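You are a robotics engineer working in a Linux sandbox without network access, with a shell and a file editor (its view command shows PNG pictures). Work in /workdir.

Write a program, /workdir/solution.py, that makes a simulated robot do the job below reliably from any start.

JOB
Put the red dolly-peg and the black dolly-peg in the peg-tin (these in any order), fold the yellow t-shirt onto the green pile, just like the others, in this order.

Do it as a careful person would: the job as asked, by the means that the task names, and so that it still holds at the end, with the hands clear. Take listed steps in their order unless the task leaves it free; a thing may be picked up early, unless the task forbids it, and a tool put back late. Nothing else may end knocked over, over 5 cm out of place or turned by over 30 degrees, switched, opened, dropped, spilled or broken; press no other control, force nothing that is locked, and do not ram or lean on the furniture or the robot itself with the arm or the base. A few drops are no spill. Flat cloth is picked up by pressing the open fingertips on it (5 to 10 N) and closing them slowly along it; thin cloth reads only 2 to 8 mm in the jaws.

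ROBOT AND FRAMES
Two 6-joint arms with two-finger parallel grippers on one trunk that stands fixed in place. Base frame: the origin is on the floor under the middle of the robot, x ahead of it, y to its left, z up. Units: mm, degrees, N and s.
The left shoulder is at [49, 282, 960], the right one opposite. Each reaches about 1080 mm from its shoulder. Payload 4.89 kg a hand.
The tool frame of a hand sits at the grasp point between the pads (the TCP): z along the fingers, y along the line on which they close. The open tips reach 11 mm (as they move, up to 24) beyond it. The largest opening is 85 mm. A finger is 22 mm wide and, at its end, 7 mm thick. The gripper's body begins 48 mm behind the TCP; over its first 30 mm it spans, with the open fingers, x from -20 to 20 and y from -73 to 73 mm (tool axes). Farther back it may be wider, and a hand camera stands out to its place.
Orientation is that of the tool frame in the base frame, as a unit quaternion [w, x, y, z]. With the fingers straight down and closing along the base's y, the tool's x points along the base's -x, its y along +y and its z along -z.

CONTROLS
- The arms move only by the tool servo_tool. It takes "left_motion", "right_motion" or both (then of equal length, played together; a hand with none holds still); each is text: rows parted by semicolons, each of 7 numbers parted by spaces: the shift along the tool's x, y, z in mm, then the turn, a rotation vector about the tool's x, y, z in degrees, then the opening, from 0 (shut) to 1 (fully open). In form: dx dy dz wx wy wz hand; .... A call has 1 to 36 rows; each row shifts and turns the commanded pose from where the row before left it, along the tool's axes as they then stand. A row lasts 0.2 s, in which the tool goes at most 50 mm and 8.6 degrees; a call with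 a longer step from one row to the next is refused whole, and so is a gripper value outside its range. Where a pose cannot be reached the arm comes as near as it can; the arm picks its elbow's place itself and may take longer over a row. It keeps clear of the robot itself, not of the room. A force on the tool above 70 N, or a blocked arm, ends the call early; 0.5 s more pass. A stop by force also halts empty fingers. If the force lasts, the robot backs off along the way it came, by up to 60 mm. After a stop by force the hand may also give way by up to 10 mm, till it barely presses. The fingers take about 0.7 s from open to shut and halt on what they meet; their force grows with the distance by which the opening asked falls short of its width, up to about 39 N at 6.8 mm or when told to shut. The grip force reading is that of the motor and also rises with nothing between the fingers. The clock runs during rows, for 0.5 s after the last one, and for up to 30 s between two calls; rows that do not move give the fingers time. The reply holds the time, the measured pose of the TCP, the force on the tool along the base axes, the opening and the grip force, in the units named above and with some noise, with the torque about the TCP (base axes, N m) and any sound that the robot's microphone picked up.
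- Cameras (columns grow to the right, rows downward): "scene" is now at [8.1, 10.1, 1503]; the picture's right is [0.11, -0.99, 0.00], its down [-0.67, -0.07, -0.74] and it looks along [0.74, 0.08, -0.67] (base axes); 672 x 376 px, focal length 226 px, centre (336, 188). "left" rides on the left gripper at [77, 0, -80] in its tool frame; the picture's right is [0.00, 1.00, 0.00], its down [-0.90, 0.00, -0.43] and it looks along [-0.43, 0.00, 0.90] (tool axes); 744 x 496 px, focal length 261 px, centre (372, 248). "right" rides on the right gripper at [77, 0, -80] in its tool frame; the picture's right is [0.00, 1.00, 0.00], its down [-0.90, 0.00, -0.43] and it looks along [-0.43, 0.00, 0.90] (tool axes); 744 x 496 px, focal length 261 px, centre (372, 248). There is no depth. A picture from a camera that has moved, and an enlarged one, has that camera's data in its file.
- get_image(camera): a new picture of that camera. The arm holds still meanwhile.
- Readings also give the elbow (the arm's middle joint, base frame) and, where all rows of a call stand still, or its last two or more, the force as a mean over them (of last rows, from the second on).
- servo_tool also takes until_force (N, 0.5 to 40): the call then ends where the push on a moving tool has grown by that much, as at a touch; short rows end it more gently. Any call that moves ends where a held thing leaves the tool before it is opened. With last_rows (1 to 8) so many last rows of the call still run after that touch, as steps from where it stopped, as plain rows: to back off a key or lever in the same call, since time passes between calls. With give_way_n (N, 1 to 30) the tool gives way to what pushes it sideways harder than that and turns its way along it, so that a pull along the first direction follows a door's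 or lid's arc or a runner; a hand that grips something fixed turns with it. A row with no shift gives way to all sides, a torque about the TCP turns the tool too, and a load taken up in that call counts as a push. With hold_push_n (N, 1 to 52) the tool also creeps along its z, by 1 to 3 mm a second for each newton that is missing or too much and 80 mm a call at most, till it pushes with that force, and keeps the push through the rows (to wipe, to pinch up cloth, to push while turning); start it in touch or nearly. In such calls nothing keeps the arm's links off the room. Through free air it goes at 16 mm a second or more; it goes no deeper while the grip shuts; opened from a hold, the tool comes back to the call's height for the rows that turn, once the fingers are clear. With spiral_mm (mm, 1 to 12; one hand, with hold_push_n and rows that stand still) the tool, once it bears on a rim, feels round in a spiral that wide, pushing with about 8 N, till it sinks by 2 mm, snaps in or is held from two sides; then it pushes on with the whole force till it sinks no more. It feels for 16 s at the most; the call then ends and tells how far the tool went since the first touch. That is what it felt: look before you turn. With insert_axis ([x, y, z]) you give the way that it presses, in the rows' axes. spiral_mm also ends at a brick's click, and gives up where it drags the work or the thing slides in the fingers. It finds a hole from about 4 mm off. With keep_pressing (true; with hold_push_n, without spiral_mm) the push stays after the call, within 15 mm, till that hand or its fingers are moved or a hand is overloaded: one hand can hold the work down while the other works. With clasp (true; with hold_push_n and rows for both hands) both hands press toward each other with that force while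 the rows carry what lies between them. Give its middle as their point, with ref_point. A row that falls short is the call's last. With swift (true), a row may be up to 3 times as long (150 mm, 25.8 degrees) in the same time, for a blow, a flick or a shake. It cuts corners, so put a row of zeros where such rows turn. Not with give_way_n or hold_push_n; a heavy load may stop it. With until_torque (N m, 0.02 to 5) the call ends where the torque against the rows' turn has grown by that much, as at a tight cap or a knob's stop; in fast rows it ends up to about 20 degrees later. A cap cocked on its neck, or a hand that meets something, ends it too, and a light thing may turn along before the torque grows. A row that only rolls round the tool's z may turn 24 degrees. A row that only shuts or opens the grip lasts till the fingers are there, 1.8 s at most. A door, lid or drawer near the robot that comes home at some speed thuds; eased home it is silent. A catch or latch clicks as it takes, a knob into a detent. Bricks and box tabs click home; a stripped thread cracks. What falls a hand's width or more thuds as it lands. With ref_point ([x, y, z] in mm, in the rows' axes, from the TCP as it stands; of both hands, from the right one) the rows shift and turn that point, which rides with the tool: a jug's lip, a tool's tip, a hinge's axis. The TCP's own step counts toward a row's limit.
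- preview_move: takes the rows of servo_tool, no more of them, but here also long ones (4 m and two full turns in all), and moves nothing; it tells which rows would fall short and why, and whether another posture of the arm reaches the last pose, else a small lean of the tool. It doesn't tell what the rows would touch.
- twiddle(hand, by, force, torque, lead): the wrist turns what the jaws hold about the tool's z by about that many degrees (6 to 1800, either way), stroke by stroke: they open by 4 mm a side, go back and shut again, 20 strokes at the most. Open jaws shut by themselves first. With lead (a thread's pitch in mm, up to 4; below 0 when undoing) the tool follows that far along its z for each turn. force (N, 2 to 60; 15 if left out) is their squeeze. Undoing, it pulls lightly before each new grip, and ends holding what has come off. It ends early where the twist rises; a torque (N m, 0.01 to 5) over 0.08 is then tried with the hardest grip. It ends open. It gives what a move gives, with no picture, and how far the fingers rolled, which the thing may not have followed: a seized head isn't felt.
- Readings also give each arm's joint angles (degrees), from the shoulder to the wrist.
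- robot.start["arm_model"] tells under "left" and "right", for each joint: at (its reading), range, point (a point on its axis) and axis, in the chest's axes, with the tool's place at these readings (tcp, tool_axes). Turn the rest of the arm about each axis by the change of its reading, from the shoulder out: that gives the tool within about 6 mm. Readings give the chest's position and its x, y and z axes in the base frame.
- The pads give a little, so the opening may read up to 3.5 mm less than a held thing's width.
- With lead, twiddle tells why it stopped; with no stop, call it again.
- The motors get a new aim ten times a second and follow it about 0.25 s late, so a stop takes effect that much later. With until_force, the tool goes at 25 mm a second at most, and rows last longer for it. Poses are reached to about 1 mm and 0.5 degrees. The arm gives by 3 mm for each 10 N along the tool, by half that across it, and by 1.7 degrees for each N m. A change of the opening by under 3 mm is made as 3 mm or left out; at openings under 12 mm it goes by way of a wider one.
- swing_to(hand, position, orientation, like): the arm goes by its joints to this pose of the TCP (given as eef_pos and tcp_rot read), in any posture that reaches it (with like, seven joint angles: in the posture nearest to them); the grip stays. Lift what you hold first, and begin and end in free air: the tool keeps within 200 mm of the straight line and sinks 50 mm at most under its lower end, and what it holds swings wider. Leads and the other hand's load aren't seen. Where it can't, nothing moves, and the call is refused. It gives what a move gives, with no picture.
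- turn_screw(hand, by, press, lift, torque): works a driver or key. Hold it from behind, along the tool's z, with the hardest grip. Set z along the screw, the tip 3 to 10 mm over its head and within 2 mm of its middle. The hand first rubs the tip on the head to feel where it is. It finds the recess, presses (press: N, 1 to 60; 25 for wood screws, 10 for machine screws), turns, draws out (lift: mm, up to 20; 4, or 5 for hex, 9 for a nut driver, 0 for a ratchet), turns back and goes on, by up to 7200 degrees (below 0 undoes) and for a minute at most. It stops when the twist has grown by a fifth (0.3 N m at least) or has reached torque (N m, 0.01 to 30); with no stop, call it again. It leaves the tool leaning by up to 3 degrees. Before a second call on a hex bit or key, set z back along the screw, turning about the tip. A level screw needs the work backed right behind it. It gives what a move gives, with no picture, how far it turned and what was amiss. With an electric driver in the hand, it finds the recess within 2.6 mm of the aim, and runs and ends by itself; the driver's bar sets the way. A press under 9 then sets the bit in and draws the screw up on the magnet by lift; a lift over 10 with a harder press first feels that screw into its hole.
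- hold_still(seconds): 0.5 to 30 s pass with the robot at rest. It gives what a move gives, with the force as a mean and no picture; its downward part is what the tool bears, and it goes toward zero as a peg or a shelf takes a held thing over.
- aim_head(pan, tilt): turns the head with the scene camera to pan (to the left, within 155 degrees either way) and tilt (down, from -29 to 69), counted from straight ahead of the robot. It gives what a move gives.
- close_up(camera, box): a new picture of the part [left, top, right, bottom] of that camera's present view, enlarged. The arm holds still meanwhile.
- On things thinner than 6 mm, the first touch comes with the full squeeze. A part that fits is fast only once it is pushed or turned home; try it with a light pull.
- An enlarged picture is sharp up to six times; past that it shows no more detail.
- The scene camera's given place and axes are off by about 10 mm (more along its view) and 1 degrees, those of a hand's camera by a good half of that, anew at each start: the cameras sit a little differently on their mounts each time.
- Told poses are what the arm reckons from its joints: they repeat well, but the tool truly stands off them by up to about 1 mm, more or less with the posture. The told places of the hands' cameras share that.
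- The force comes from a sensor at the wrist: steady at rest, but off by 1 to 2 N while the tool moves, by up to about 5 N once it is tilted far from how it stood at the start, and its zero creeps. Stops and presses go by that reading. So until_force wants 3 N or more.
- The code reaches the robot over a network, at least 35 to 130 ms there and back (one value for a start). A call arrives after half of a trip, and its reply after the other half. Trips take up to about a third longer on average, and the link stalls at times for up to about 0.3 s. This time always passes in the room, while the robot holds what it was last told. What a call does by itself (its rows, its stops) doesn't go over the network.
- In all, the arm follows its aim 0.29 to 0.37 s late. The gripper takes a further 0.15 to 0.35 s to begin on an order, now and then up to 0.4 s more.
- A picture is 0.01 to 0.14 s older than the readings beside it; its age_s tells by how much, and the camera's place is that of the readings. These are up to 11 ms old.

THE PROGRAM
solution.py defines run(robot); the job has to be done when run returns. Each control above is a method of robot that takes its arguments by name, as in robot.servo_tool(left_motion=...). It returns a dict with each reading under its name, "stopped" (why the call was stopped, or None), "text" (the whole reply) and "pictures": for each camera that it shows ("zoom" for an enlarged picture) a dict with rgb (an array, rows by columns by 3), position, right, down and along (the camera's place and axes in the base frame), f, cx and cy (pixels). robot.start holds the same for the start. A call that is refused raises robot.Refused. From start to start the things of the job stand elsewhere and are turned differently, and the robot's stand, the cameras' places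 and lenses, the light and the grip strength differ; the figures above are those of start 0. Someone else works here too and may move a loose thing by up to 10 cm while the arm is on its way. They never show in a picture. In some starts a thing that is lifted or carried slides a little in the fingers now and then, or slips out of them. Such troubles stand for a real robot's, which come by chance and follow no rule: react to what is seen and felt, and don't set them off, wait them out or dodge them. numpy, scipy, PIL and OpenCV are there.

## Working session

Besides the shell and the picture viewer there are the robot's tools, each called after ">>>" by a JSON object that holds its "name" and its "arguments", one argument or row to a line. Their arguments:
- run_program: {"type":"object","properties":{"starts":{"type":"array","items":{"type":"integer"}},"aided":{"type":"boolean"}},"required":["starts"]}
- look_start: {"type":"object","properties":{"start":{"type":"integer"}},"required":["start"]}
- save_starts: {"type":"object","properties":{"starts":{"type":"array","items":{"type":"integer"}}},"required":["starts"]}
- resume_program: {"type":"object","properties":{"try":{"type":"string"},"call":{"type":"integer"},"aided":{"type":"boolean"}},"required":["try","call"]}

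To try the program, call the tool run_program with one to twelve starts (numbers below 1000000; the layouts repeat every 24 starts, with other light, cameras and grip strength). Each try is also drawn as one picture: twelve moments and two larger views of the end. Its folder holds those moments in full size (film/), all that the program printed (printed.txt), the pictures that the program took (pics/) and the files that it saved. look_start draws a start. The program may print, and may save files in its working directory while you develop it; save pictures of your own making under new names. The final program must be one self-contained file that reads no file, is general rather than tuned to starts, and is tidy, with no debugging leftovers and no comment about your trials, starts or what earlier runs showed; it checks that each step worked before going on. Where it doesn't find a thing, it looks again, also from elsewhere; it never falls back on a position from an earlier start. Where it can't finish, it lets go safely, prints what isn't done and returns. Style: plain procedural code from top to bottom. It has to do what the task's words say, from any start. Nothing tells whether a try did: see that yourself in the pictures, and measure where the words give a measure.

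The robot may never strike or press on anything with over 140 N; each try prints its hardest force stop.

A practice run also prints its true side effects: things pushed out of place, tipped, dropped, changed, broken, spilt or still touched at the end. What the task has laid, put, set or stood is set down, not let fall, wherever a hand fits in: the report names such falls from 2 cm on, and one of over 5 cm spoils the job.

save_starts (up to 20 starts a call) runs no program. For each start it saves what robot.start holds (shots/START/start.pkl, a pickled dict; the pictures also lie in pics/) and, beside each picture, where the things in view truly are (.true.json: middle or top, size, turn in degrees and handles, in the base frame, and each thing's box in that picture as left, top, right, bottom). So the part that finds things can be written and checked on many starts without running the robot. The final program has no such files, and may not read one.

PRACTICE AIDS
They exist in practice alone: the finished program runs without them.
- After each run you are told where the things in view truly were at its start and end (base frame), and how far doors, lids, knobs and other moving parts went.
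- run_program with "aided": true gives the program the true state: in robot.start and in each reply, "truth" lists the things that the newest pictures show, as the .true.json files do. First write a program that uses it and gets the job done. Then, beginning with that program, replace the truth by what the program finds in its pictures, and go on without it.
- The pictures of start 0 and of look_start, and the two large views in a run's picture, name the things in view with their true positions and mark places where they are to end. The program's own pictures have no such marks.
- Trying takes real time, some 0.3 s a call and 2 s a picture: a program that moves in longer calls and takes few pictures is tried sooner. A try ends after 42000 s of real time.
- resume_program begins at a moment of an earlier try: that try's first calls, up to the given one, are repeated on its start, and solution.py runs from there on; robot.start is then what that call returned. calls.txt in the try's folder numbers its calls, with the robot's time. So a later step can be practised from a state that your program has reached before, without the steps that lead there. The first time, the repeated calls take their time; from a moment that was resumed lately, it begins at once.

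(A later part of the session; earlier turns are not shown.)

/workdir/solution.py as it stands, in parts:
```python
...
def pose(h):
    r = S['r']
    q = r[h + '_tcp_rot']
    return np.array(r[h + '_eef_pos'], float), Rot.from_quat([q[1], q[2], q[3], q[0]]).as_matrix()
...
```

View /workdir/v/a.png

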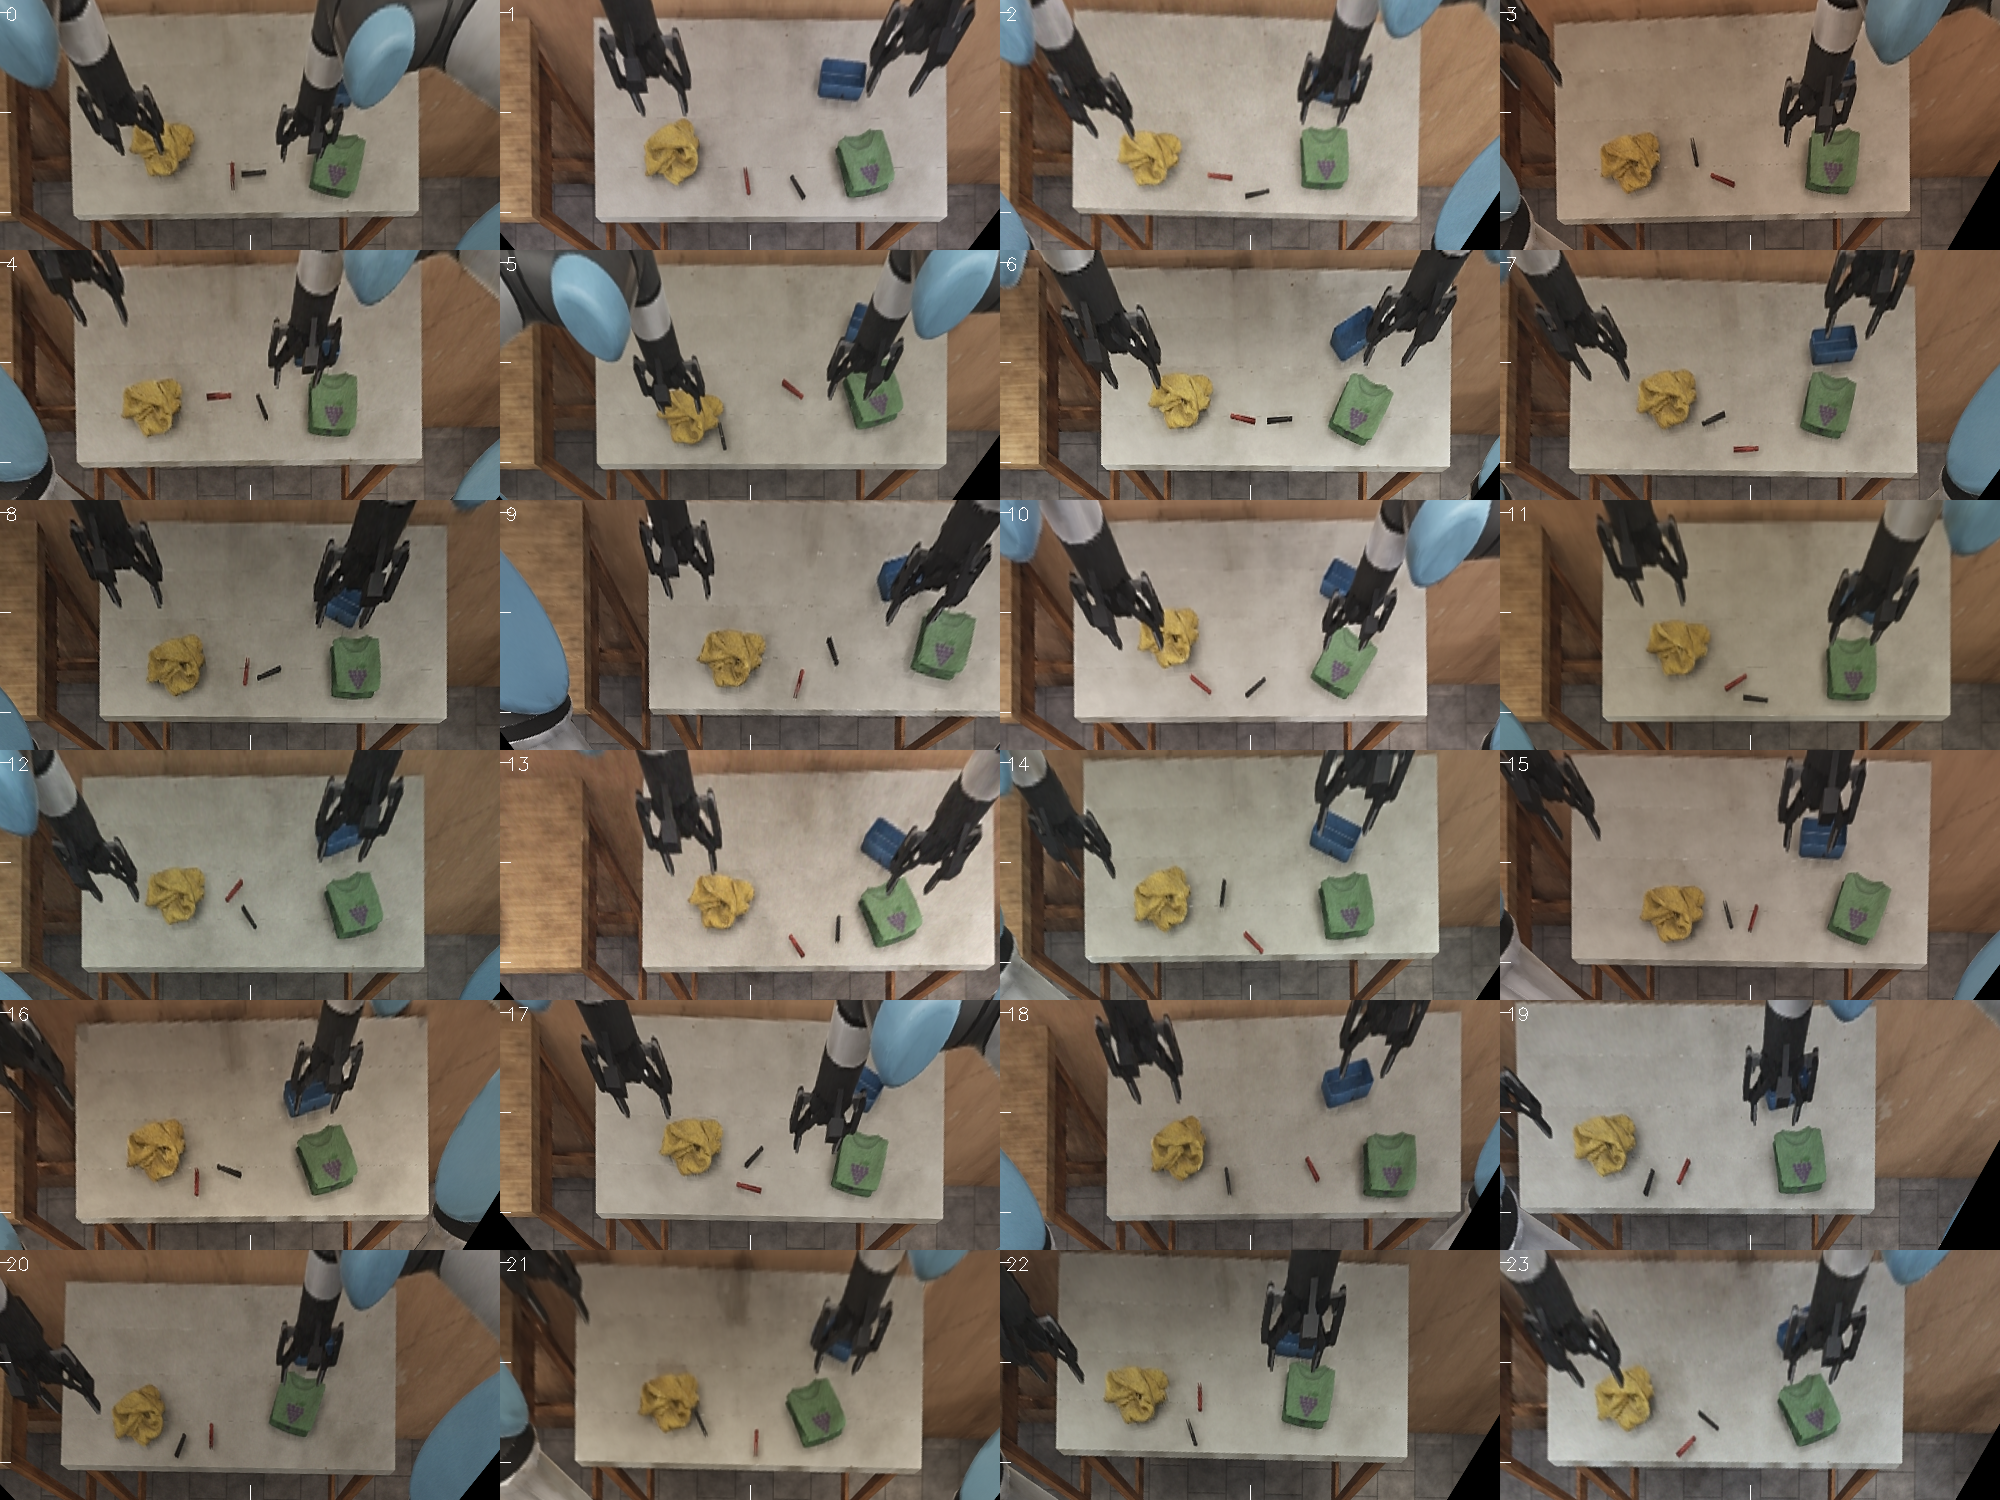

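```bash
cd /workdir; cat > dev/col2.py <<'E'
import json,pickle,numpy as np,cv2,sys
sys.path.insert(0,'.')
def project(pic, P):
    d = np.asarray(P, float) - pic['position']
    z = d @ pic['along']
    return np.stack([pic['cx'] + pic['f'] * (d @ pic['right']) / z, pic['cy'] + pic['f'] * (d @ pic['down']) / z], -1)
def top(pic,x0,x1,y0,y1,z,res):
    xs=np.arange(x1,x0,-res);ys=np.arange(y1,y0,-res)
    X,Y=np.meshgrid(xs,ys,indexing='ij')
    uv=project(pic,np.stack([X,Y,np.full_like(X,z)],-1)).astype(np.float32)
    return cv2.remap(pic['rgb'],uv[...,0],uv[...,1],cv2.INTER_LINEAR)
H=np.zeros((500,500))
for i in range(24):
    s=pickle.load(open(f'shots/{i}/start.pkl','rb'))
    for c in ('scene','left','right'):
        pic=s['pictures'][c]
        t=top(pic,620.,950.,-400.,450.,740,4.).reshape(-1,3).astype(float)
        t=t[t.min(1)>60]
        l=np.log(t); ch=np.stack([l[:,0]-l[:,1],l[:,1]-l[:,2]],1)
        k=(np.abs(ch[:,0]-.03)<.25)&(np.abs(ch[:,1]-.07)<.25)
        w=np.median(t[k],0)
        if i<6: print(i,c,w)
        im=cv2.GaussianBlur(pic['rgb'].astype(np.float32),(0,0),.8)/w*160+4
        l=np.log(im); a=(l[...,0]-l[...,1]).ravel(); b=(l[...,1]-l[...,2]).ravel()
        m=im.max(2).ravel()>35
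        H+=np.histogram2d(-b[m],a[m],bins=500,range=[[-1.6,.9],[-1.1,1.4]])[0]
H=np.log1p(H);H=(H/H.max()*255).astype(np.uint8);H=cv2.applyColorMap(cv2.resize(H,None,fx=1.6,fy=1.6),cv2.COLORMAP_TURBO)
for v in np.arange(-1,1.5,.2):
    x=int((v+1.1)/2.5*800);cv2.line(H,(x,0),(x,800),(90,90,90));cv2.putText(H,'%.1f'%v,(x,795),0,.4,(255,255,255))
for v in np.arange(-.8,1.7,.2):
    y=int((1.6-v)/2.5*800);cv2.line(H,(0,y),(800,y),(90,90,90));cv2.putText(H,'%.1f'%v,(0,y),0,.4,(255,255,255))
cv2.imwrite('v/a.png',H)
E
python3 dev/col2.py
```

```text
0 scene [146. 136. 121.]
0 left [170. 166. 152.]
0 right [167. 154. 136.]
1 scene [170. 160. 152.]
1 left [167. 154. 142.]
1 right [175. 167. 157.]
2 scene [185. 176. 164.]
2 left [192. 186. 179.]
2 right [149. 144. 137.]
3 scene [154. 133. 112.]
3 left [151. 139. 118.]
3 right [155. 143. 127.]
4 scene [154. 144. 128.]
4 left [166. 155. 138.]
4 right [179. 170. 152.]
5 scene [160. 153. 139.]
5 left [173. 158. 141.]
5 right [165. 152. 136.]
```

View /workdir/v/a.png

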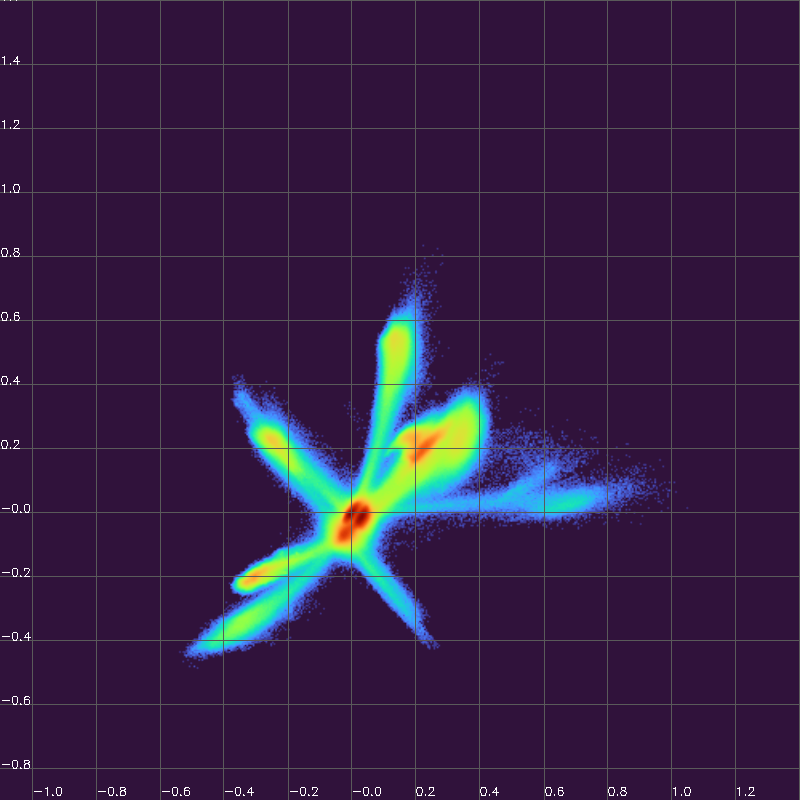

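```bash
cd /workdir; mkdir -p src; cat > src/a_base.py <<'E'
import cv2
import numpy as np
from scipy import ndimage
from scipy.optimize import least_squares
from scipy.spatial.transform import Rotation

HANDS = ("left", "right")
SIDE = {"left": 1.0, "right": -1.0}
OTHER = {"left": "right", "right": "left"}
UP = np.array([0.0, 0.0, 1.0])
FULL_OPENING = 85.0

S = {}


class GiveUp(Exception):
    """A step cannot be finished."""


# ---------------------------------------------------------------- geometry

def unit(v):
    v = np.asarray(v, float)
    return v / max(np.linalg.norm(v), 1e-9)


def heading(v):
    return float(np.degrees(np.arctan2(v[1], v[0])))


def direction(degrees):
    return np.array([np.cos(np.radians(degrees)), np.sin(np.radians(degrees))])


def leftward(v):
    return np.array([-v[1], v[0]])


def wrap(degrees, period=360.0):
    return (degrees + period / 2) % period - period / 2


def spin(axis, degrees):
    return Rotation.from_rotvec(unit(axis) * np.radians(degrees)).as_matrix()


def above(xy, height):
    """The point at that height over the table."""
    return np.array([xy[0], xy[1], S["table"] + height])


# ---------------------------------------------------------------- arms

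def arm_base(hand):
    return np.array([60.0, 420.0 * SIDE[hand], 960.0])


def outward(hand, point):
    """The heading from an arm's base to a point."""
    return heading(np.asarray(point)[:2] - arm_base(hand)[:2])


def tool(yaw, pitch=0.0, lean=0.0, toward=0.0):
    """Fingers down, closing across the heading yaw, their tips pitched along it and then leant toward a heading."""
    turned = spin(UP, yaw) @ spin([0, 1, 0], -pitch) @ np.diag([-1.0, 1.0, -1.0])
    return spin([*leftward(direction(toward)), 0], -lean) @ turned


def reach_left(hand, position, rotation):
    """The stretch, in mm, that the arm has left at a tool pose; below zero where it cannot take that pose."""
    wrist = position - 242.0 * rotation[:, 2] - arm_base(hand)
    flat = max(np.hypot(wrist[0], wrist[1]), 135.0)
    plane = direction(heading(wrist) + SIDE[hand] * np.degrees(np.arcsin(134.0 / flat)))
    normal = np.array([*leftward(plane), 0.0])
    link = np.cross(rotation[:, 2], normal)
    if np.linalg.norm(link) < 0.3:
        return -100.0
    link = unit(link)
    if abs(np.degrees(np.arctan2(rotation[:, 0] @ np.cross(rotation[:, 2], link), -rotation[:, 0] @ link))) > 168:
        return -100.0
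    elbow_end = wrist - 100.0 * link
    return 817.0 - np.hypot(elbow_end[:2] @ plane, elbow_end[2])


def leant_tool(hand, position, yaw, spare=12.0):
    """The most upright tool rotation with that yaw in which the arm reaches a point."""
    for lean in np.arange(0.0, 90.0, 2.0):
        rotation = tool(yaw, 0.0, lean, outward(hand, position))
        if reach_left(hand, position, rotation) >= spare:
            return rotation
    return tool(yaw, 0.0, 60.0, outward(hand, position))


def note(reply):
    S["reply"] = reply
    return reply


def measured(hand):
    w, x, y, z = S["reply"][hand + "_tcp_rot"]
    return np.array(S["reply"][hand + "_eef_pos"], float), Rotation.from_quat([x, y, z, w]).as_matrix()


def grip_width(hand):
    return S["reply"][hand + "_grip_width"]


def place(hand):
    return S["aim"][hand][0].copy()


def row_text(pose, rows):
    position, rotation = pose[:2]
    lines = []
    for next_position, next_rotation, opening in rows:
        shift = rotation.T @ (next_position - position)
        turn = Rotation.from_matrix(rotation.T @ next_rotation).as_rotvec(degrees=True)
        lines.append(" ".join("%.3f" % v for v in (*shift, *turn, np.clip(opening / FULL_OPENING, 0, 1))))
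        position, rotation = next_position, next_rotation
    return "; ".join(lines)


def play(rows, **options):
    """Play rows of (position, rotation, opening in mm) for one or both hands; return why it stopped, if it did."""
    count = len(next(iter(rows.values())))
    for first in range(0, count, 36):
        part = {hand: rows[hand][first:first + 36] for hand in rows}
        texts = {hand + "_motion": row_text(S["aim"][hand], part[hand]) for hand in part}
        reply = note(S["robot"].servo_tool(**texts, **options))
        for hand in part:
            position, rotation = measured(hand)
            astray = np.linalg.norm(position - part[hand][-1][0]) > 9.0
            fresh = reply["stopped"] or astray or "hold_push_n" in options
            S["aim"][hand] = (position, rotation, part[hand][-1][2]) if fresh else part[hand][-1]
        if reply["stopped"]:
            return reply["stopped"]
    return None


def blend(a, b, share):
    turn = Rotation.from_matrix(a[1].T @ b[1]).as_rotvec()
    return (a[0] + share * (b[0] - a[0]), a[1] @ Rotation.from_rotvec(share * turn).as_matrix(),
            a[2] + share * (b[2] - a[2]))


def move(ways, speed=220.0, **options):
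    """Move hands in step through waypoints (position, rotation, opening); None keeps what is there."""
    stations = {}
    for hand, way in ways.items():
        stations[hand] = [S["aim"][hand]]
        for point in way if isinstance(way, list) else [way]:
            last = stations[hand][-1]
            stations[hand].append(tuple(old if new is None else np.asarray(new, float) for old, new in zip(last, point)))
    legs = max(len(way) for way in stations.values()) - 1
    for way in stations.values():
        way += [way[-1]] * (legs + 1 - len(way))
    lengths = np.full(legs, 0.05)
    for way in stations.values():
        for k in range(legs):
            angle = np.degrees(Rotation.from_matrix(way[k][1].T @ way[k + 1][1]).magnitude())
            lengths[k] = max(lengths[k], np.linalg.norm(way[k + 1][0] - way[k][0]) / (0.2 * speed), angle / 8.2)
    marks = np.concatenate([[0.0], np.cumsum(lengths)])
    paces = np.ones(int(np.ceil(marks[-1])) + (marks[-1] > 2))
    if len(paces) > 2:
        paces[[0, -1]] = 0.5
    rows = {hand: [] for hand in ways}
    for mark in np.cumsum(paces) / paces.sum() * marks[-1]:
        k = min(np.searchsorted(marks, mark) - 1, legs - 1)
        for hand, way in stations.items():
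            rows[hand].append(blend(way[k], way[k + 1], (mark - marks[k]) / lengths[k]))
    return play(rows, **options)


def tip_reach(opening):
    """How far the fingertips stand out beyond the TCP at an opening."""
    return np.sqrt(57.0 ** 2 - (opening / 2 - 5.5) ** 2) - 32.8


def begin(robot):
    S.clear()
    S.update(robot=robot, table=740.0, white={}, mount={camera: np.zeros(6) for camera in (*HANDS, "scene")})
    note(robot.start)
    S["aim"] = {hand: (*measured(hand), min(grip_width(hand), FULL_OPENING)) for hand in HANDS}

E
cat > dev/dbg.py <<'E'

# ---- development only
import time, pickle
def _wrap_robot(robot):
    class W:
        Refused = robot.Refused
        start = robot.start
        def __getattr__(self, name):
            f = getattr(robot, name)
            def call(**kw):
                t = time.time(); r = f(**kw); LOG['n'] += 1
                if r.get('truth'): LOG['truth'] = r['truth']
                if name in ('servo_tool', 'hold_still', 'swing_to'):
                    hs = [h for h in HANDS if h + '_motion' in kw] or HANDS
                    n = max([kw[h + '_motion'].count(';') + 1 for h in HANDS if h + '_motion' in kw] or [0])
                    LOG['lines'].append('#%d t=%.1f real %.0f rows %d %s ' % (LOG['n'], r['clock'], time.time() - t, n, {k: v for k, v in kw.items() if 'motion' not in k} or '') + ' '.join('%s %s F%s w%.1f g%.0f' % (h[0], r[h + '_eef_pos'], r[h + '_force'], r[h + '_grip_width'], r[h + '_finger_force']) for h in hs) + ' ' + (r['stopped'] or '') + ''.join(' | ' + l for l in r['text'].split('\n') if any(w in l for w in ('short', 'sound', 'heard', 'clear', 'slid', 'left the'))))
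                elif name in ('get_image', 'close_up'):
                    y = [t for t in r.get('truth') or [] if 'yellow' in t['name']]
                    LOG['lines'].append('#%d t=%.1f %s %s ' % (LOG['n'], r.get('clock', -1), name, kw) + (str({k: (np.array(v).astype(int).tolist() if k != 'lies_open' else v) for k, v in y[0].items() if k not in ('name', 'box')}) if y else ''))
                    p = dict(list(r['pictures'].values())[0]) if len(r['pictures']) == 1 else dict(r['pictures']['zoom' if name == 'close_up' else kw['camera']])
                    p['png'] = cv2.imencode('.png', p.pop('rgb')[..., ::-1])[1]
                    p.update(n=LOG['n'], camera=kw['camera'], truth=r.get('truth'), reply={k: v for k, v in S['reply'].items() if k not in ('pictures', 'text', 'arm_model', 'truth')}, tag=LOG['tag'], table=S['table'], mount={k: v.copy() for k, v in S['mount'].items()}, white=dict(S['white']))
                    LOG['pics'].append(p)
                return r
            return call
    return W()
LOG = dict(n=0, lines=[], pics=[], tag='', truth=None, data={})
def say(*a):
    LOG['lines'].append('   ' + ' '.join(str(np.round(x, 1).tolist() if isinstance(x, (np.ndarray, float, np.floating)) else x) for x in a))
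def tag(t):
    LOG['tag'] = t; say('==', t)
def truth(name):
    return [t for t in LOG['truth'] if name in t['name']][0]
def run(robot):
    t0 = time.time(); LOG['truth'] = robot.start.get('truth')
    try:
        main(_wrap_robot(robot))
    except Exception:
        import traceback; say(traceback.format_exc()); print(traceback.format_exc()[-500:])
    finally:
        open('log.txt', 'w').write('\n'.join(LOG['lines']) + '\n')
        pickle.dump(dict(pics=LOG['pics'], data=LOG['data']), open('pics.pkl', 'wb'))
        print('real %.0f' % (time.time() - t0))
E
cat > dev/e3.py <<'E'
def main(robot):
    begin(robot)
    move({h: ([560, 600 * SIDE[h], 1130], tool(0), None) for h in HANDS})
    robot.get_image(camera='scene')
    p = robot.start['pictures']['scene']
    w = p['f'] * 0.75
    robot.close_up(camera='scene', box=[int(336 - w), int(188 - w * .56), int(336 + w), int(188 + w * .56)])
    py = (truth('red')['centre'][1] + truth('black')['centre'][1]) / 2
    for k, (x, dy, z, yaw, pitch) in enumerate([(680, 220, 1080, 0, -8), (660, 200, 1000, 45, 0), (720, 200, 1000, -45, -5), (660, 170, 900, 0, 10)]):
        move({h: ([x, py * .7 + dy * SIDE[h], z], tool(-SIDE[h] * yaw, pitch), None) for h in HANDS})
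        for h in HANDS: robot.get_image(camera=h)
    move({'left': ([600, 600, 1050], tool(0), None), 'right': ([640, -130 + py, 800], tool(0), None)})
    for w in (85, 60, 40, 20, 0):
        move({'right': (above(place('right'), 35), None, w)})
        note(robot.hold_still(seconds=0.5))
        move({'right': (above(place('right'), 0), None, w)}, speed=15, until_force=6)
        r = note(robot.hold_still(seconds=0.5)); say('touch', w, r['right_eef_pos'], r['right_mean force'], r['right_grip_width'], tip_reach(w))
        if w in (40, 0): robot.get_image(camera='right')
    move({'right': (above(place('right'), 100), None, 0)})
    for yaw, w in ((0, 0), (0, 30), (90, 30)):
        move({'right': ([650, 0, 1150], tool(yaw, 35), w)})
        note(robot.hold_still(seconds=1))
        robot.close_up(camera='scene', box=[256, 0, 416, 160])
E
cat src/a_base.py dev/dbg.py dev/e3.py > solution.py; python3 - <<'E'
exec(open('solution.py').read())
S['table']=740
for P,pit,short in (([1048,-340,800],0,101),([1048,-340,800],20,0),([1100,-369,780],20,63),([1100,-369,780],35,0),([1110,-560,780],35,20),([1000,0,750],35,0),([1050,0,750],35,61)):
    print(P,pit,short,reach_left('right',np.array(P,float),tool(0,pit)))
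print(reach_left('left',np.array([718,151,1277.]),tool(0)))
print(tool(0,30),tool(0,0,30,0),[tip_reach(w) for w in (85,60,40,20,0)])
E
```

```text
[1048, -340, 800] 0 101 -68.93742325817936
[1048, -340, 800] 20 0 11.47651998978995
[1100, -369, 780] 20 63 -38.26960369811195
[1100, -369, 780] 35 0 5.460111663211478
[1110, -560, 780] 35 20 -12.83407533824527
[1000, 0, 750] 35 0 3.020932636406087
[1050, 0, 750] 35 61 -42.04300900249439
-1.6735387397197883
[[-0.8660254  0.         0.5      ]
 [ 0.         1.         0.       ]
 [-0.5        0.        -0.8660254]] [[-0.8660254  0.         0.5      ]
 [ 0.         1.         0.       ]
 [-0.5        0.        -0.8660254]] [np.float64(10.558966777357604), np.float64(18.66600819958743), np.float64(22.32485827646181), np.float64(24.022090774627436), np.float64(23.93402858955109)]
```

>>> {"name": "run_program", "arguments": {
  "starts": [0,1,3,5,9,10,12,13,18,20,21,23],
  "aided": true
}}

```text
start 0: the program ran to its end; ended at 58 s after 48 calls; force stops 0; side effects: none; picture: runs/005_start0/film.png
truly, at the start (base frame, mm): red dolly-peg middle [729.0, 54.0, 748.0], turned 180.0 degrees; peg tin top [1048.0, -340.0, 744.0], turned -94.0 degrees; black dolly-peg middle [738.0, -31.0, 748.0], turned 94.0 degrees; yellow harvest t-shirt middle [835.0, 323.0, 766.0], its own corners (two of the hem, then the upper outer ends) [[850.0, 312.0, 741.0], [835.0, 377.0, 741.0], [825.0, 418.0, 745.0], [876.0, 233.0, 741.0]], the middle of its top edge [869.0, 433.0, 741.0], 24% lying open; folded harvest t-shirt middle [765.0, -362.0, 771.0], turned -101.0 degrees; folded harvest t-shirt middle [763.0, -362.0, 750.0], turned -104.0 degrees
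truly, at the end (base frame, mm): red dolly-peg middle [729.0, 54.0, 748.0], turned 180.0 degrees; peg tin top [1048.0, -340.0, 744.0], turned -94.0 degrees; black dolly-peg middle [738.0, -31.0, 748.0], turned 94.0 degrees; yellow harvest t-shirt middle [835.0, 323.0, 766.0], its own corners (two of the hem, then the upper outer ends) [[850.0, 312.0, 741.0], [835.0, 377.0, 741.0], [825.0, 418.0, 745.0], [876.0, 233.0, 741.0]], the middle of its top edge [869.0, 433.0, 741.0], 24% lying open
real 195

start 1: the program ran to its end; ended at 61 s after 48 calls; force stops 0; side effects: none; picture: runs/005_start1/film.png
truly, at the start (base frame, mm): red dolly-peg middle [721.0, 0.0, 748.0], turned 8.0 degrees; peg tin top [1100.0, -369.0, 744.0], turned -96.0 degrees; black dolly-peg middle [698.0, -199.0, 748.0], turned -150.0 degrees; yellow harvest t-shirt middle [828.0, 282.0, 766.0], its own corners (two of the hem, then the upper outer ends) [[847.0, 281.0, 741.0], [797.0, 325.0, 741.0], [765.0, 353.0, 745.0], [913.0, 232.0, 741.0]], the middle of its top edge [792.0, 391.0, 741.0], 24% lying open; folded harvest t-shirt middle [785.0, -456.0, 771.0], turned -75.0 degrees; folded harvest t-shirt middle [784.0, -447.0, 750.0], turned -77.0 degrees
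truly, at the end (base frame, mm): red dolly-peg middle [721.0, 0.0, 748.0], turned 8.0 degrees; black dolly-peg middle [698.0, -199.0, 748.0], turned -150.0 degrees; yellow harvest t-shirt middle [828.0, 282.0, 766.0], its own corners (two of the hem, then the upper outer ends) [[847.0, 281.0, 741.0], [797.0, 325.0, 741.0], [765.0, 353.0, 745.0], [913.0, 232.0, 741.0]], the middle of its top edge [792.0, 391.0, 741.0], 24% lying open
real 201

start 3: the program ran to its end; ended at 58 s after 48 calls; force stops 0; side effects: none; picture: runs/005_start3/film.png
truly, at the start (base frame, mm): red dolly-peg middle [721.0, 126.0, 748.0], turned -114.0 degrees; peg tin top [1072.0, -287.0, 744.0], turned -92.0 degrees; black dolly-peg middle [830.0, 236.0, 748.0], turned 10.0 degrees; yellow harvest t-shirt middle [795.0, 479.0, 766.0], its own corners (two of the hem, then the upper outer ends) [[812.0, 472.0, 741.0], [778.0, 529.0, 741.0], [756.0, 565.0, 745.0], [861.0, 406.0, 741.0]], the middle of its top edge [793.0, 594.0, 741.0], 24% lying open; folded harvest t-shirt middle [778.0, -295.0, 771.0], turned -95.0 degrees; folded harvest t-shirt middle [776.0, -296.0, 750.0], turned -98.0 degrees
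truly, at the end (base frame, mm): red dolly-peg middle [721.0, 126.0, 748.0], turned -114.0 degrees; peg tin top [1072.0, -287.0, 744.0], turned -92.0 degrees; black dolly-peg middle [830.0, 236.0, 748.0], turned 10.0 degrees; yellow harvest t-shirt middle [795.0, 479.0, 766.0], its own corners (two of the hem, then the upper outer ends) [[812.0, 472.0, 741.0], [778.0, 529.0, 741.0], [756.0, 565.0, 745.0], [861.0, 406.0, 741.0]], the middle of its top edge [793.0, 594.0, 741.0], 24% lying open
real 196

start 5: the program ran to its end; ended at 61 s after 48 calls; force stops 0; side effects: none; picture: runs/005_start5/film.png
truly, at the start (base frame, mm): red dolly-peg middle [873.0, -181.0, 748.0], turned 52.0 degrees; peg tin top [1092.0, -479.0, 744.0], turned -109.0 degrees; black dolly-peg middle [689.0, 97.0, 748.0], turned 12.0 degrees; yellow harvest t-shirt middle [763.0, 218.0, 766.0], its own corners (two of the hem, then the upper outer ends) [[776.0, 205.0, 741.0], [767.0, 271.0, 741.0], [761.0, 313.0, 745.0], [795.0, 125.0, 741.0]], the middle of its top edge [807.0, 324.0, 741.0], 24% lying open; folded harvest t-shirt middle [849.0, -488.0, 771.0], turned -71.0 degrees; folded harvest t-shirt middle [847.0, -482.0, 750.0], turned -74.0 degrees
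truly, at the end (base frame, mm): red dolly-peg middle [873.0, -181.0, 748.0], turned 52.0 degrees; black dolly-peg middle [689.0, 97.0, 748.0], turned 12.0 degrees; yellow harvest t-shirt middle [763.0, 218.0, 766.0], its own corners (two of the hem, then the upper outer ends) [[776.0, 205.0, 741.0], [767.0, 271.0, 741.0], [761.0, 313.0, 745.0], [795.0, 125.0, 741.0]], the middle of its top edge [807.0, 324.0, 741.0], 24% lying open
real 204

start 9: the program ran to its end; ended at 61 s after 48 calls; force stops 0; side effects: none; picture: runs/005_start9/film.png
truly, at the start (base frame, mm): red dolly-peg middle [680.0, -178.0, 748.0], turned 165.0 degrees; peg tin top [1058.0, -562.0, 744.0], turned -74.0 degrees; black dolly-peg middle [800.0, -306.0, 748.0], turned 20.0 degrees; yellow harvest t-shirt middle [769.0, 73.0, 766.0], its own corners (two of the hem, then the upper outer ends) [[784.0, 61.0, 741.0], [769.0, 126.0, 741.0], [759.0, 167.0, 745.0], [810.0, -17.0, 741.0]], the middle of its top edge [803.0, 182.0, 741.0], 24% lying open
truly, at the end (base frame, mm): red dolly-peg middle [680.0, -178.0, 748.0], turned 165.0 degrees; peg tin top [1058.0, -562.0, 744.0], turned -74.0 degrees; black dolly-peg middle [800.0, -306.0, 748.0], turned 20.0 degrees; yellow harvest t-shirt middle [769.0, 73.0, 766.0], its own corners (two of the hem, then the upper outer ends) [[784.0, 61.0, 741.0], [769.0, 126.0, 741.0], [759.0, 167.0, 745.0], [810.0, -17.0, 741.0]], the middle of its top edge [803.0, 182.0, 741.0], 24% lying open
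real 199

start 10: the program ran to its end; ended at 63 s after 48 calls; force stops 0; side effects: none; picture: runs/005_start10/film.png
truly, at the start (base frame, mm): red dolly-peg middle [708.0, 195.0, 748.0], turned 50.0 degrees; peg tin top [1075.0, -369.0, 744.0], turned -120.0 degrees; black dolly-peg middle [697.0, -20.0, 748.0], turned 132.0 degrees; yellow harvest t-shirt middle [888.0, 307.0, 766.0], its own corners (two of the hem, then the upper outer ends) [[905.0, 300.0, 741.0], [874.0, 359.0, 741.0], [853.0, 396.0, 745.0], [951.0, 231.0, 741.0]], the middle of its top edge [892.0, 422.0, 741.0], 24% lying open; folded harvest t-shirt middle [784.0, -365.0, 771.0], turned -120.0 degrees; folded harvest t-shirt middle [782.0, -357.0, 750.0], turned -122.0 degrees
truly, at the end (base frame, mm): red dolly-peg middle [708.0, 195.0, 748.0], turned 50.0 degrees; peg tin top [1075.0, -369.0, 744.0], turned -120.0 degrees; black dolly-peg middle [697.0, -20.0, 748.0], turned 132.0 degrees; yellow harvest t-shirt middle [888.0, 307.0, 766.0], its own corners (two of the hem, then the upper outer ends) [[905.0, 300.0, 741.0], [874.0, 359.0, 741.0], [853.0, 396.0, 745.0], [951.0, 231.0, 741.0]], the middle of its top edge [892.0, 422.0, 741.0], 24% lying open
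real 205

start 12: the program ran to its end; ended at 57 s after 48 calls; force stops 0; side effects: none; picture: runs/005_start12/film.png
truly, at the start (base frame, mm): red dolly-peg middle [891.0, 74.0, 748.0], turned -39.0 degrees; peg tin top [1106.0, -352.0, 744.0], turned -68.0 degrees; black dolly-peg middle [784.0, 13.0, 748.0], turned 32.0 degrees; yellow harvest t-shirt middle [869.0, 300.0, 766.0], its own corners (two of the hem, then the upper outer ends) [[886.0, 292.0, 741.0], [857.0, 352.0, 741.0], [838.0, 390.0, 745.0], [929.0, 222.0, 741.0]], the middle of its top edge [878.0, 415.0, 741.0], 24% lying open; folded harvest t-shirt middle [825.0, -400.0, 771.0], turned -72.0 degrees
truly, at the end (base frame, mm): red dolly-peg middle [891.0, 74.0, 748.0], turned -39.0 degrees; peg tin top [1106.0, -352.0, 744.0], turned -68.0 degrees; black dolly-peg middle [784.0, 13.0, 748.0], turned 32.0 degrees; yellow harvest t-shirt middle [869.0, 300.0, 766.0], its own corners (two of the hem, then the upper outer ends) [[886.0, 292.0, 741.0], [857.0, 352.0, 741.0], [838.0, 390.0, 745.0], [929.0, 222.0, 741.0]], the middle of its top edge [878.0, 415.0, 741.0], 24% lying open
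real 201

start 13: the program ran to its end; ended at 61 s after 48 calls; force stops 0; side effects: none; picture: runs/005_start13/film.png
truly, at the start (base frame, mm): red dolly-peg middle [662.0, -170.0, 748.0], turned -148.0 degrees; peg tin top [1038.0, -514.0, 744.0], turned -127.0 degrees; black dolly-peg middle [728.0, -332.0, 748.0], turned 177.0 degrees; yellow harvest t-shirt middle [834.0, 125.0, 766.0], its own corners (two of the hem, then the upper outer ends) [[848.0, 112.0, 741.0], [840.0, 178.0, 741.0], [834.0, 220.0, 745.0], [866.0, 31.0, 741.0]], the middle of its top edge [880.0, 231.0, 741.0], 24% lying open; folded harvest t-shirt middle [785.0, -525.0, 771.0], turned -67.0 degrees; folded harvest t-shirt middle [782.0, -523.0, 750.0], turned -70.0 degrees
truly, at the end (base frame, mm): red dolly-peg middle [662.0, -170.0, 748.0], turned -148.0 degrees; peg tin top [1038.0, -514.0, 744.0], turned -127.0 degrees; black dolly-peg middle [728.0, -332.0, 748.0], turned 177.0 degrees; yellow harvest t-shirt middle [834.0, 125.0, 766.0], its own corners (two of the hem, then the upper outer ends) [[848.0, 112.0, 741.0], [840.0, 178.0, 741.0], [834.0, 220.0, 745.0], [866.0, 31.0, 741.0]], the middle of its top edge [880.0, 231.0, 741.0], 24% lying open
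real 208

start 18: the program ran to its end; ended at 58 s after 48 calls; force stops 0; side effects: none; picture: runs/005_start18/film.png
truly, at the start (base frame, mm): red dolly-peg middle [755.0, -223.0, 748.0], turned -153.0 degrees; peg tin top [1066.0, -349.0, 744.0], turned -73.0 degrees; black dolly-peg middle [713.0, 108.0, 748.0], turned -172.0 degrees; yellow harvest t-shirt middle [835.0, 294.0, 766.0], its own corners (two of the hem, then the upper outer ends) [[854.0, 293.0, 741.0], [806.0, 339.0, 741.0], [775.0, 367.0, 745.0], [919.0, 241.0, 741.0]], the middle of its top edge [804.0, 405.0, 741.0], 24% lying open; folded harvest t-shirt middle [760.0, -511.0, 771.0], turned -88.0 degrees; folded harvest t-shirt middle [759.0, -507.0, 750.0], turned -91.0 degrees
truly, at the end (base frame, mm): red dolly-peg middle [755.0, -223.0, 748.0], turned -153.0 degrees; peg tin top [1066.0, -349.0, 744.0], turned -73.0 degrees; black dolly-peg middle [713.0, 108.0, 748.0], turned -172.0 degrees; yellow harvest t-shirt middle [835.0, 294.0, 766.0], its own corners (two of the hem, then the upper outer ends) [[854.0, 293.0, 741.0], [806.0, 339.0, 741.0], [775.0, 367.0, 745.0], [919.0, 241.0, 741.0]], the middle of its top edge [804.0, 405.0, 741.0], 24% lying open
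real 190

start 20: the program ran to its end; ended at 61 s after 48 calls; force stops 0; side effects: none; picture: runs/005_start20/film.png
truly, at the start (base frame, mm): red dolly-peg middle [713.0, 171.0, 748.0], turned 180.0 degrees; black dolly-peg middle [671.0, 297.0, 748.0], turned 160.0 degrees; yellow harvest t-shirt middle [786.0, 458.0, 766.0], its own corners (two of the hem, then the upper outer ends) [[804.0, 458.0, 741.0], [753.0, 500.0, 741.0], [719.0, 526.0, 745.0], [873.0, 412.0, 741.0]], the middle of its top edge [745.0, 566.0, 741.0], 24% lying open; folded harvest t-shirt middle [846.0, -184.0, 771.0], turned -106.0 degrees; folded harvest t-shirt middle [844.0, -181.0, 750.0], turned -109.0 degrees
truly, at the end (base frame, mm): red dolly-peg middle [713.0, 171.0, 748.0], turned 180.0 degrees; peg tin top [1069.0, -255.0, 744.0], turned -92.0 degrees; black dolly-peg middle [671.0, 297.0, 748.0], turned 160.0 degrees; yellow harvest t-shirt middle [786.0, 458.0, 766.0], its own corners (two of the hem, then the upper outer ends) [[804.0, 458.0, 741.0], [753.0, 500.0, 741.0], [719.0, 526.0, 745.0], [873.0, 412.0, 741.0]], the middle of its top edge [745.0, 566.0, 741.0], 24% lying open
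real 205

start 21: the program ran to its end; ended at 62 s after 48 calls; force stops 0; side effects: pw dolly was dropped, not set down; red dolly-peg was let fall 39 cm into its place; picture: runs/005_start21/film.png
truly, at the start (base frame, mm): red dolly-peg middle [671.0, -21.0, 748.0], turned 178.0 degrees; peg tin top [1082.0, -327.0, 744.0], turned -115.0 degrees; black dolly-peg middle [741.0, 199.0, 748.0], turned -155.0 degrees; yellow harvest t-shirt middle [817.0, 314.0, 766.0], its own corners (two of the hem, then the upper outer ends) [[835.0, 306.0, 741.0], [801.0, 364.0, 741.0], [779.0, 400.0, 745.0], [884.0, 241.0, 741.0]], the middle of its top edge [817.0, 429.0, 741.0], 24% lying open; folded harvest t-shirt middle [790.0, -252.0, 771.0], turned -65.0 degrees; folded harvest t-shirt middle [786.0, -252.0, 750.0], turned -68.0 degrees
truly, at the end (base frame, mm): red dolly-peg middle [658.0, 4.0, 748.0], turned 178.0 degrees; peg tin top [1082.0, -327.0, 744.0], turned -115.0 degrees; black dolly-peg middle [741.0, 199.0, 748.0], turned -155.0 degrees; yellow harvest t-shirt middle [817.0, 314.0, 766.0], its own corners (two of the hem, then the upper outer ends) [[835.0, 306.0, 741.0], [801.0, 364.0, 741.0], [779.0, 400.0, 745.0], [884.0, 241.0, 741.0]], the middle of its top edge [817.0, 429.0, 741.0], 24% lying open
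real 221

start 23: the program ran to its end; ended at 60 s after 48 calls; force stops 0; side effects: none; picture: runs/005_start23/film.png
truly, at the start (base frame, mm): red dolly-peg middle [642.0, 248.0, 748.0], turned 137.0 degrees; peg tin top [1066.0, -192.0, 744.0], turned -56.0 degrees; black dolly-peg middle [741.0, 161.0, 748.0], turned 50.0 degrees; yellow harvest t-shirt middle [817.0, 475.0, 766.0], its own corners (two of the hem, then the upper outer ends) [[836.0, 472.0, 741.0], [790.0, 521.0, 741.0], [760.0, 551.0, 745.0], [898.0, 418.0, 741.0]], the middle of its top edge [790.0, 586.0, 741.0], 24% lying open; folded harvest t-shirt middle [780.0, -223.0, 771.0], turned -64.0 degrees; folded harvest t-shirt middle [776.0, -223.0, 750.0], turned -66.0 degrees
truly, at the end (base frame, mm): red dolly-peg middle [642.0, 248.0, 748.0], turned 137.0 degrees; peg tin top [1066.0, -192.0, 744.0], turned -56.0 degrees; black dolly-peg middle [741.0, 161.0, 748.0], turned 50.0 degrees; yellow harvest t-shirt middle [817.0, 475.0, 766.0], its own corners (two of the hem, then the upper outer ends) [[836.0, 472.0, 741.0], [790.0, 521.0, 741.0], [760.0, 551.0, 745.0], [898.0, 418.0, 741.0]], the middle of its top edge [790.0, 586.0, 741.0], 24% lying open
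real 195
```

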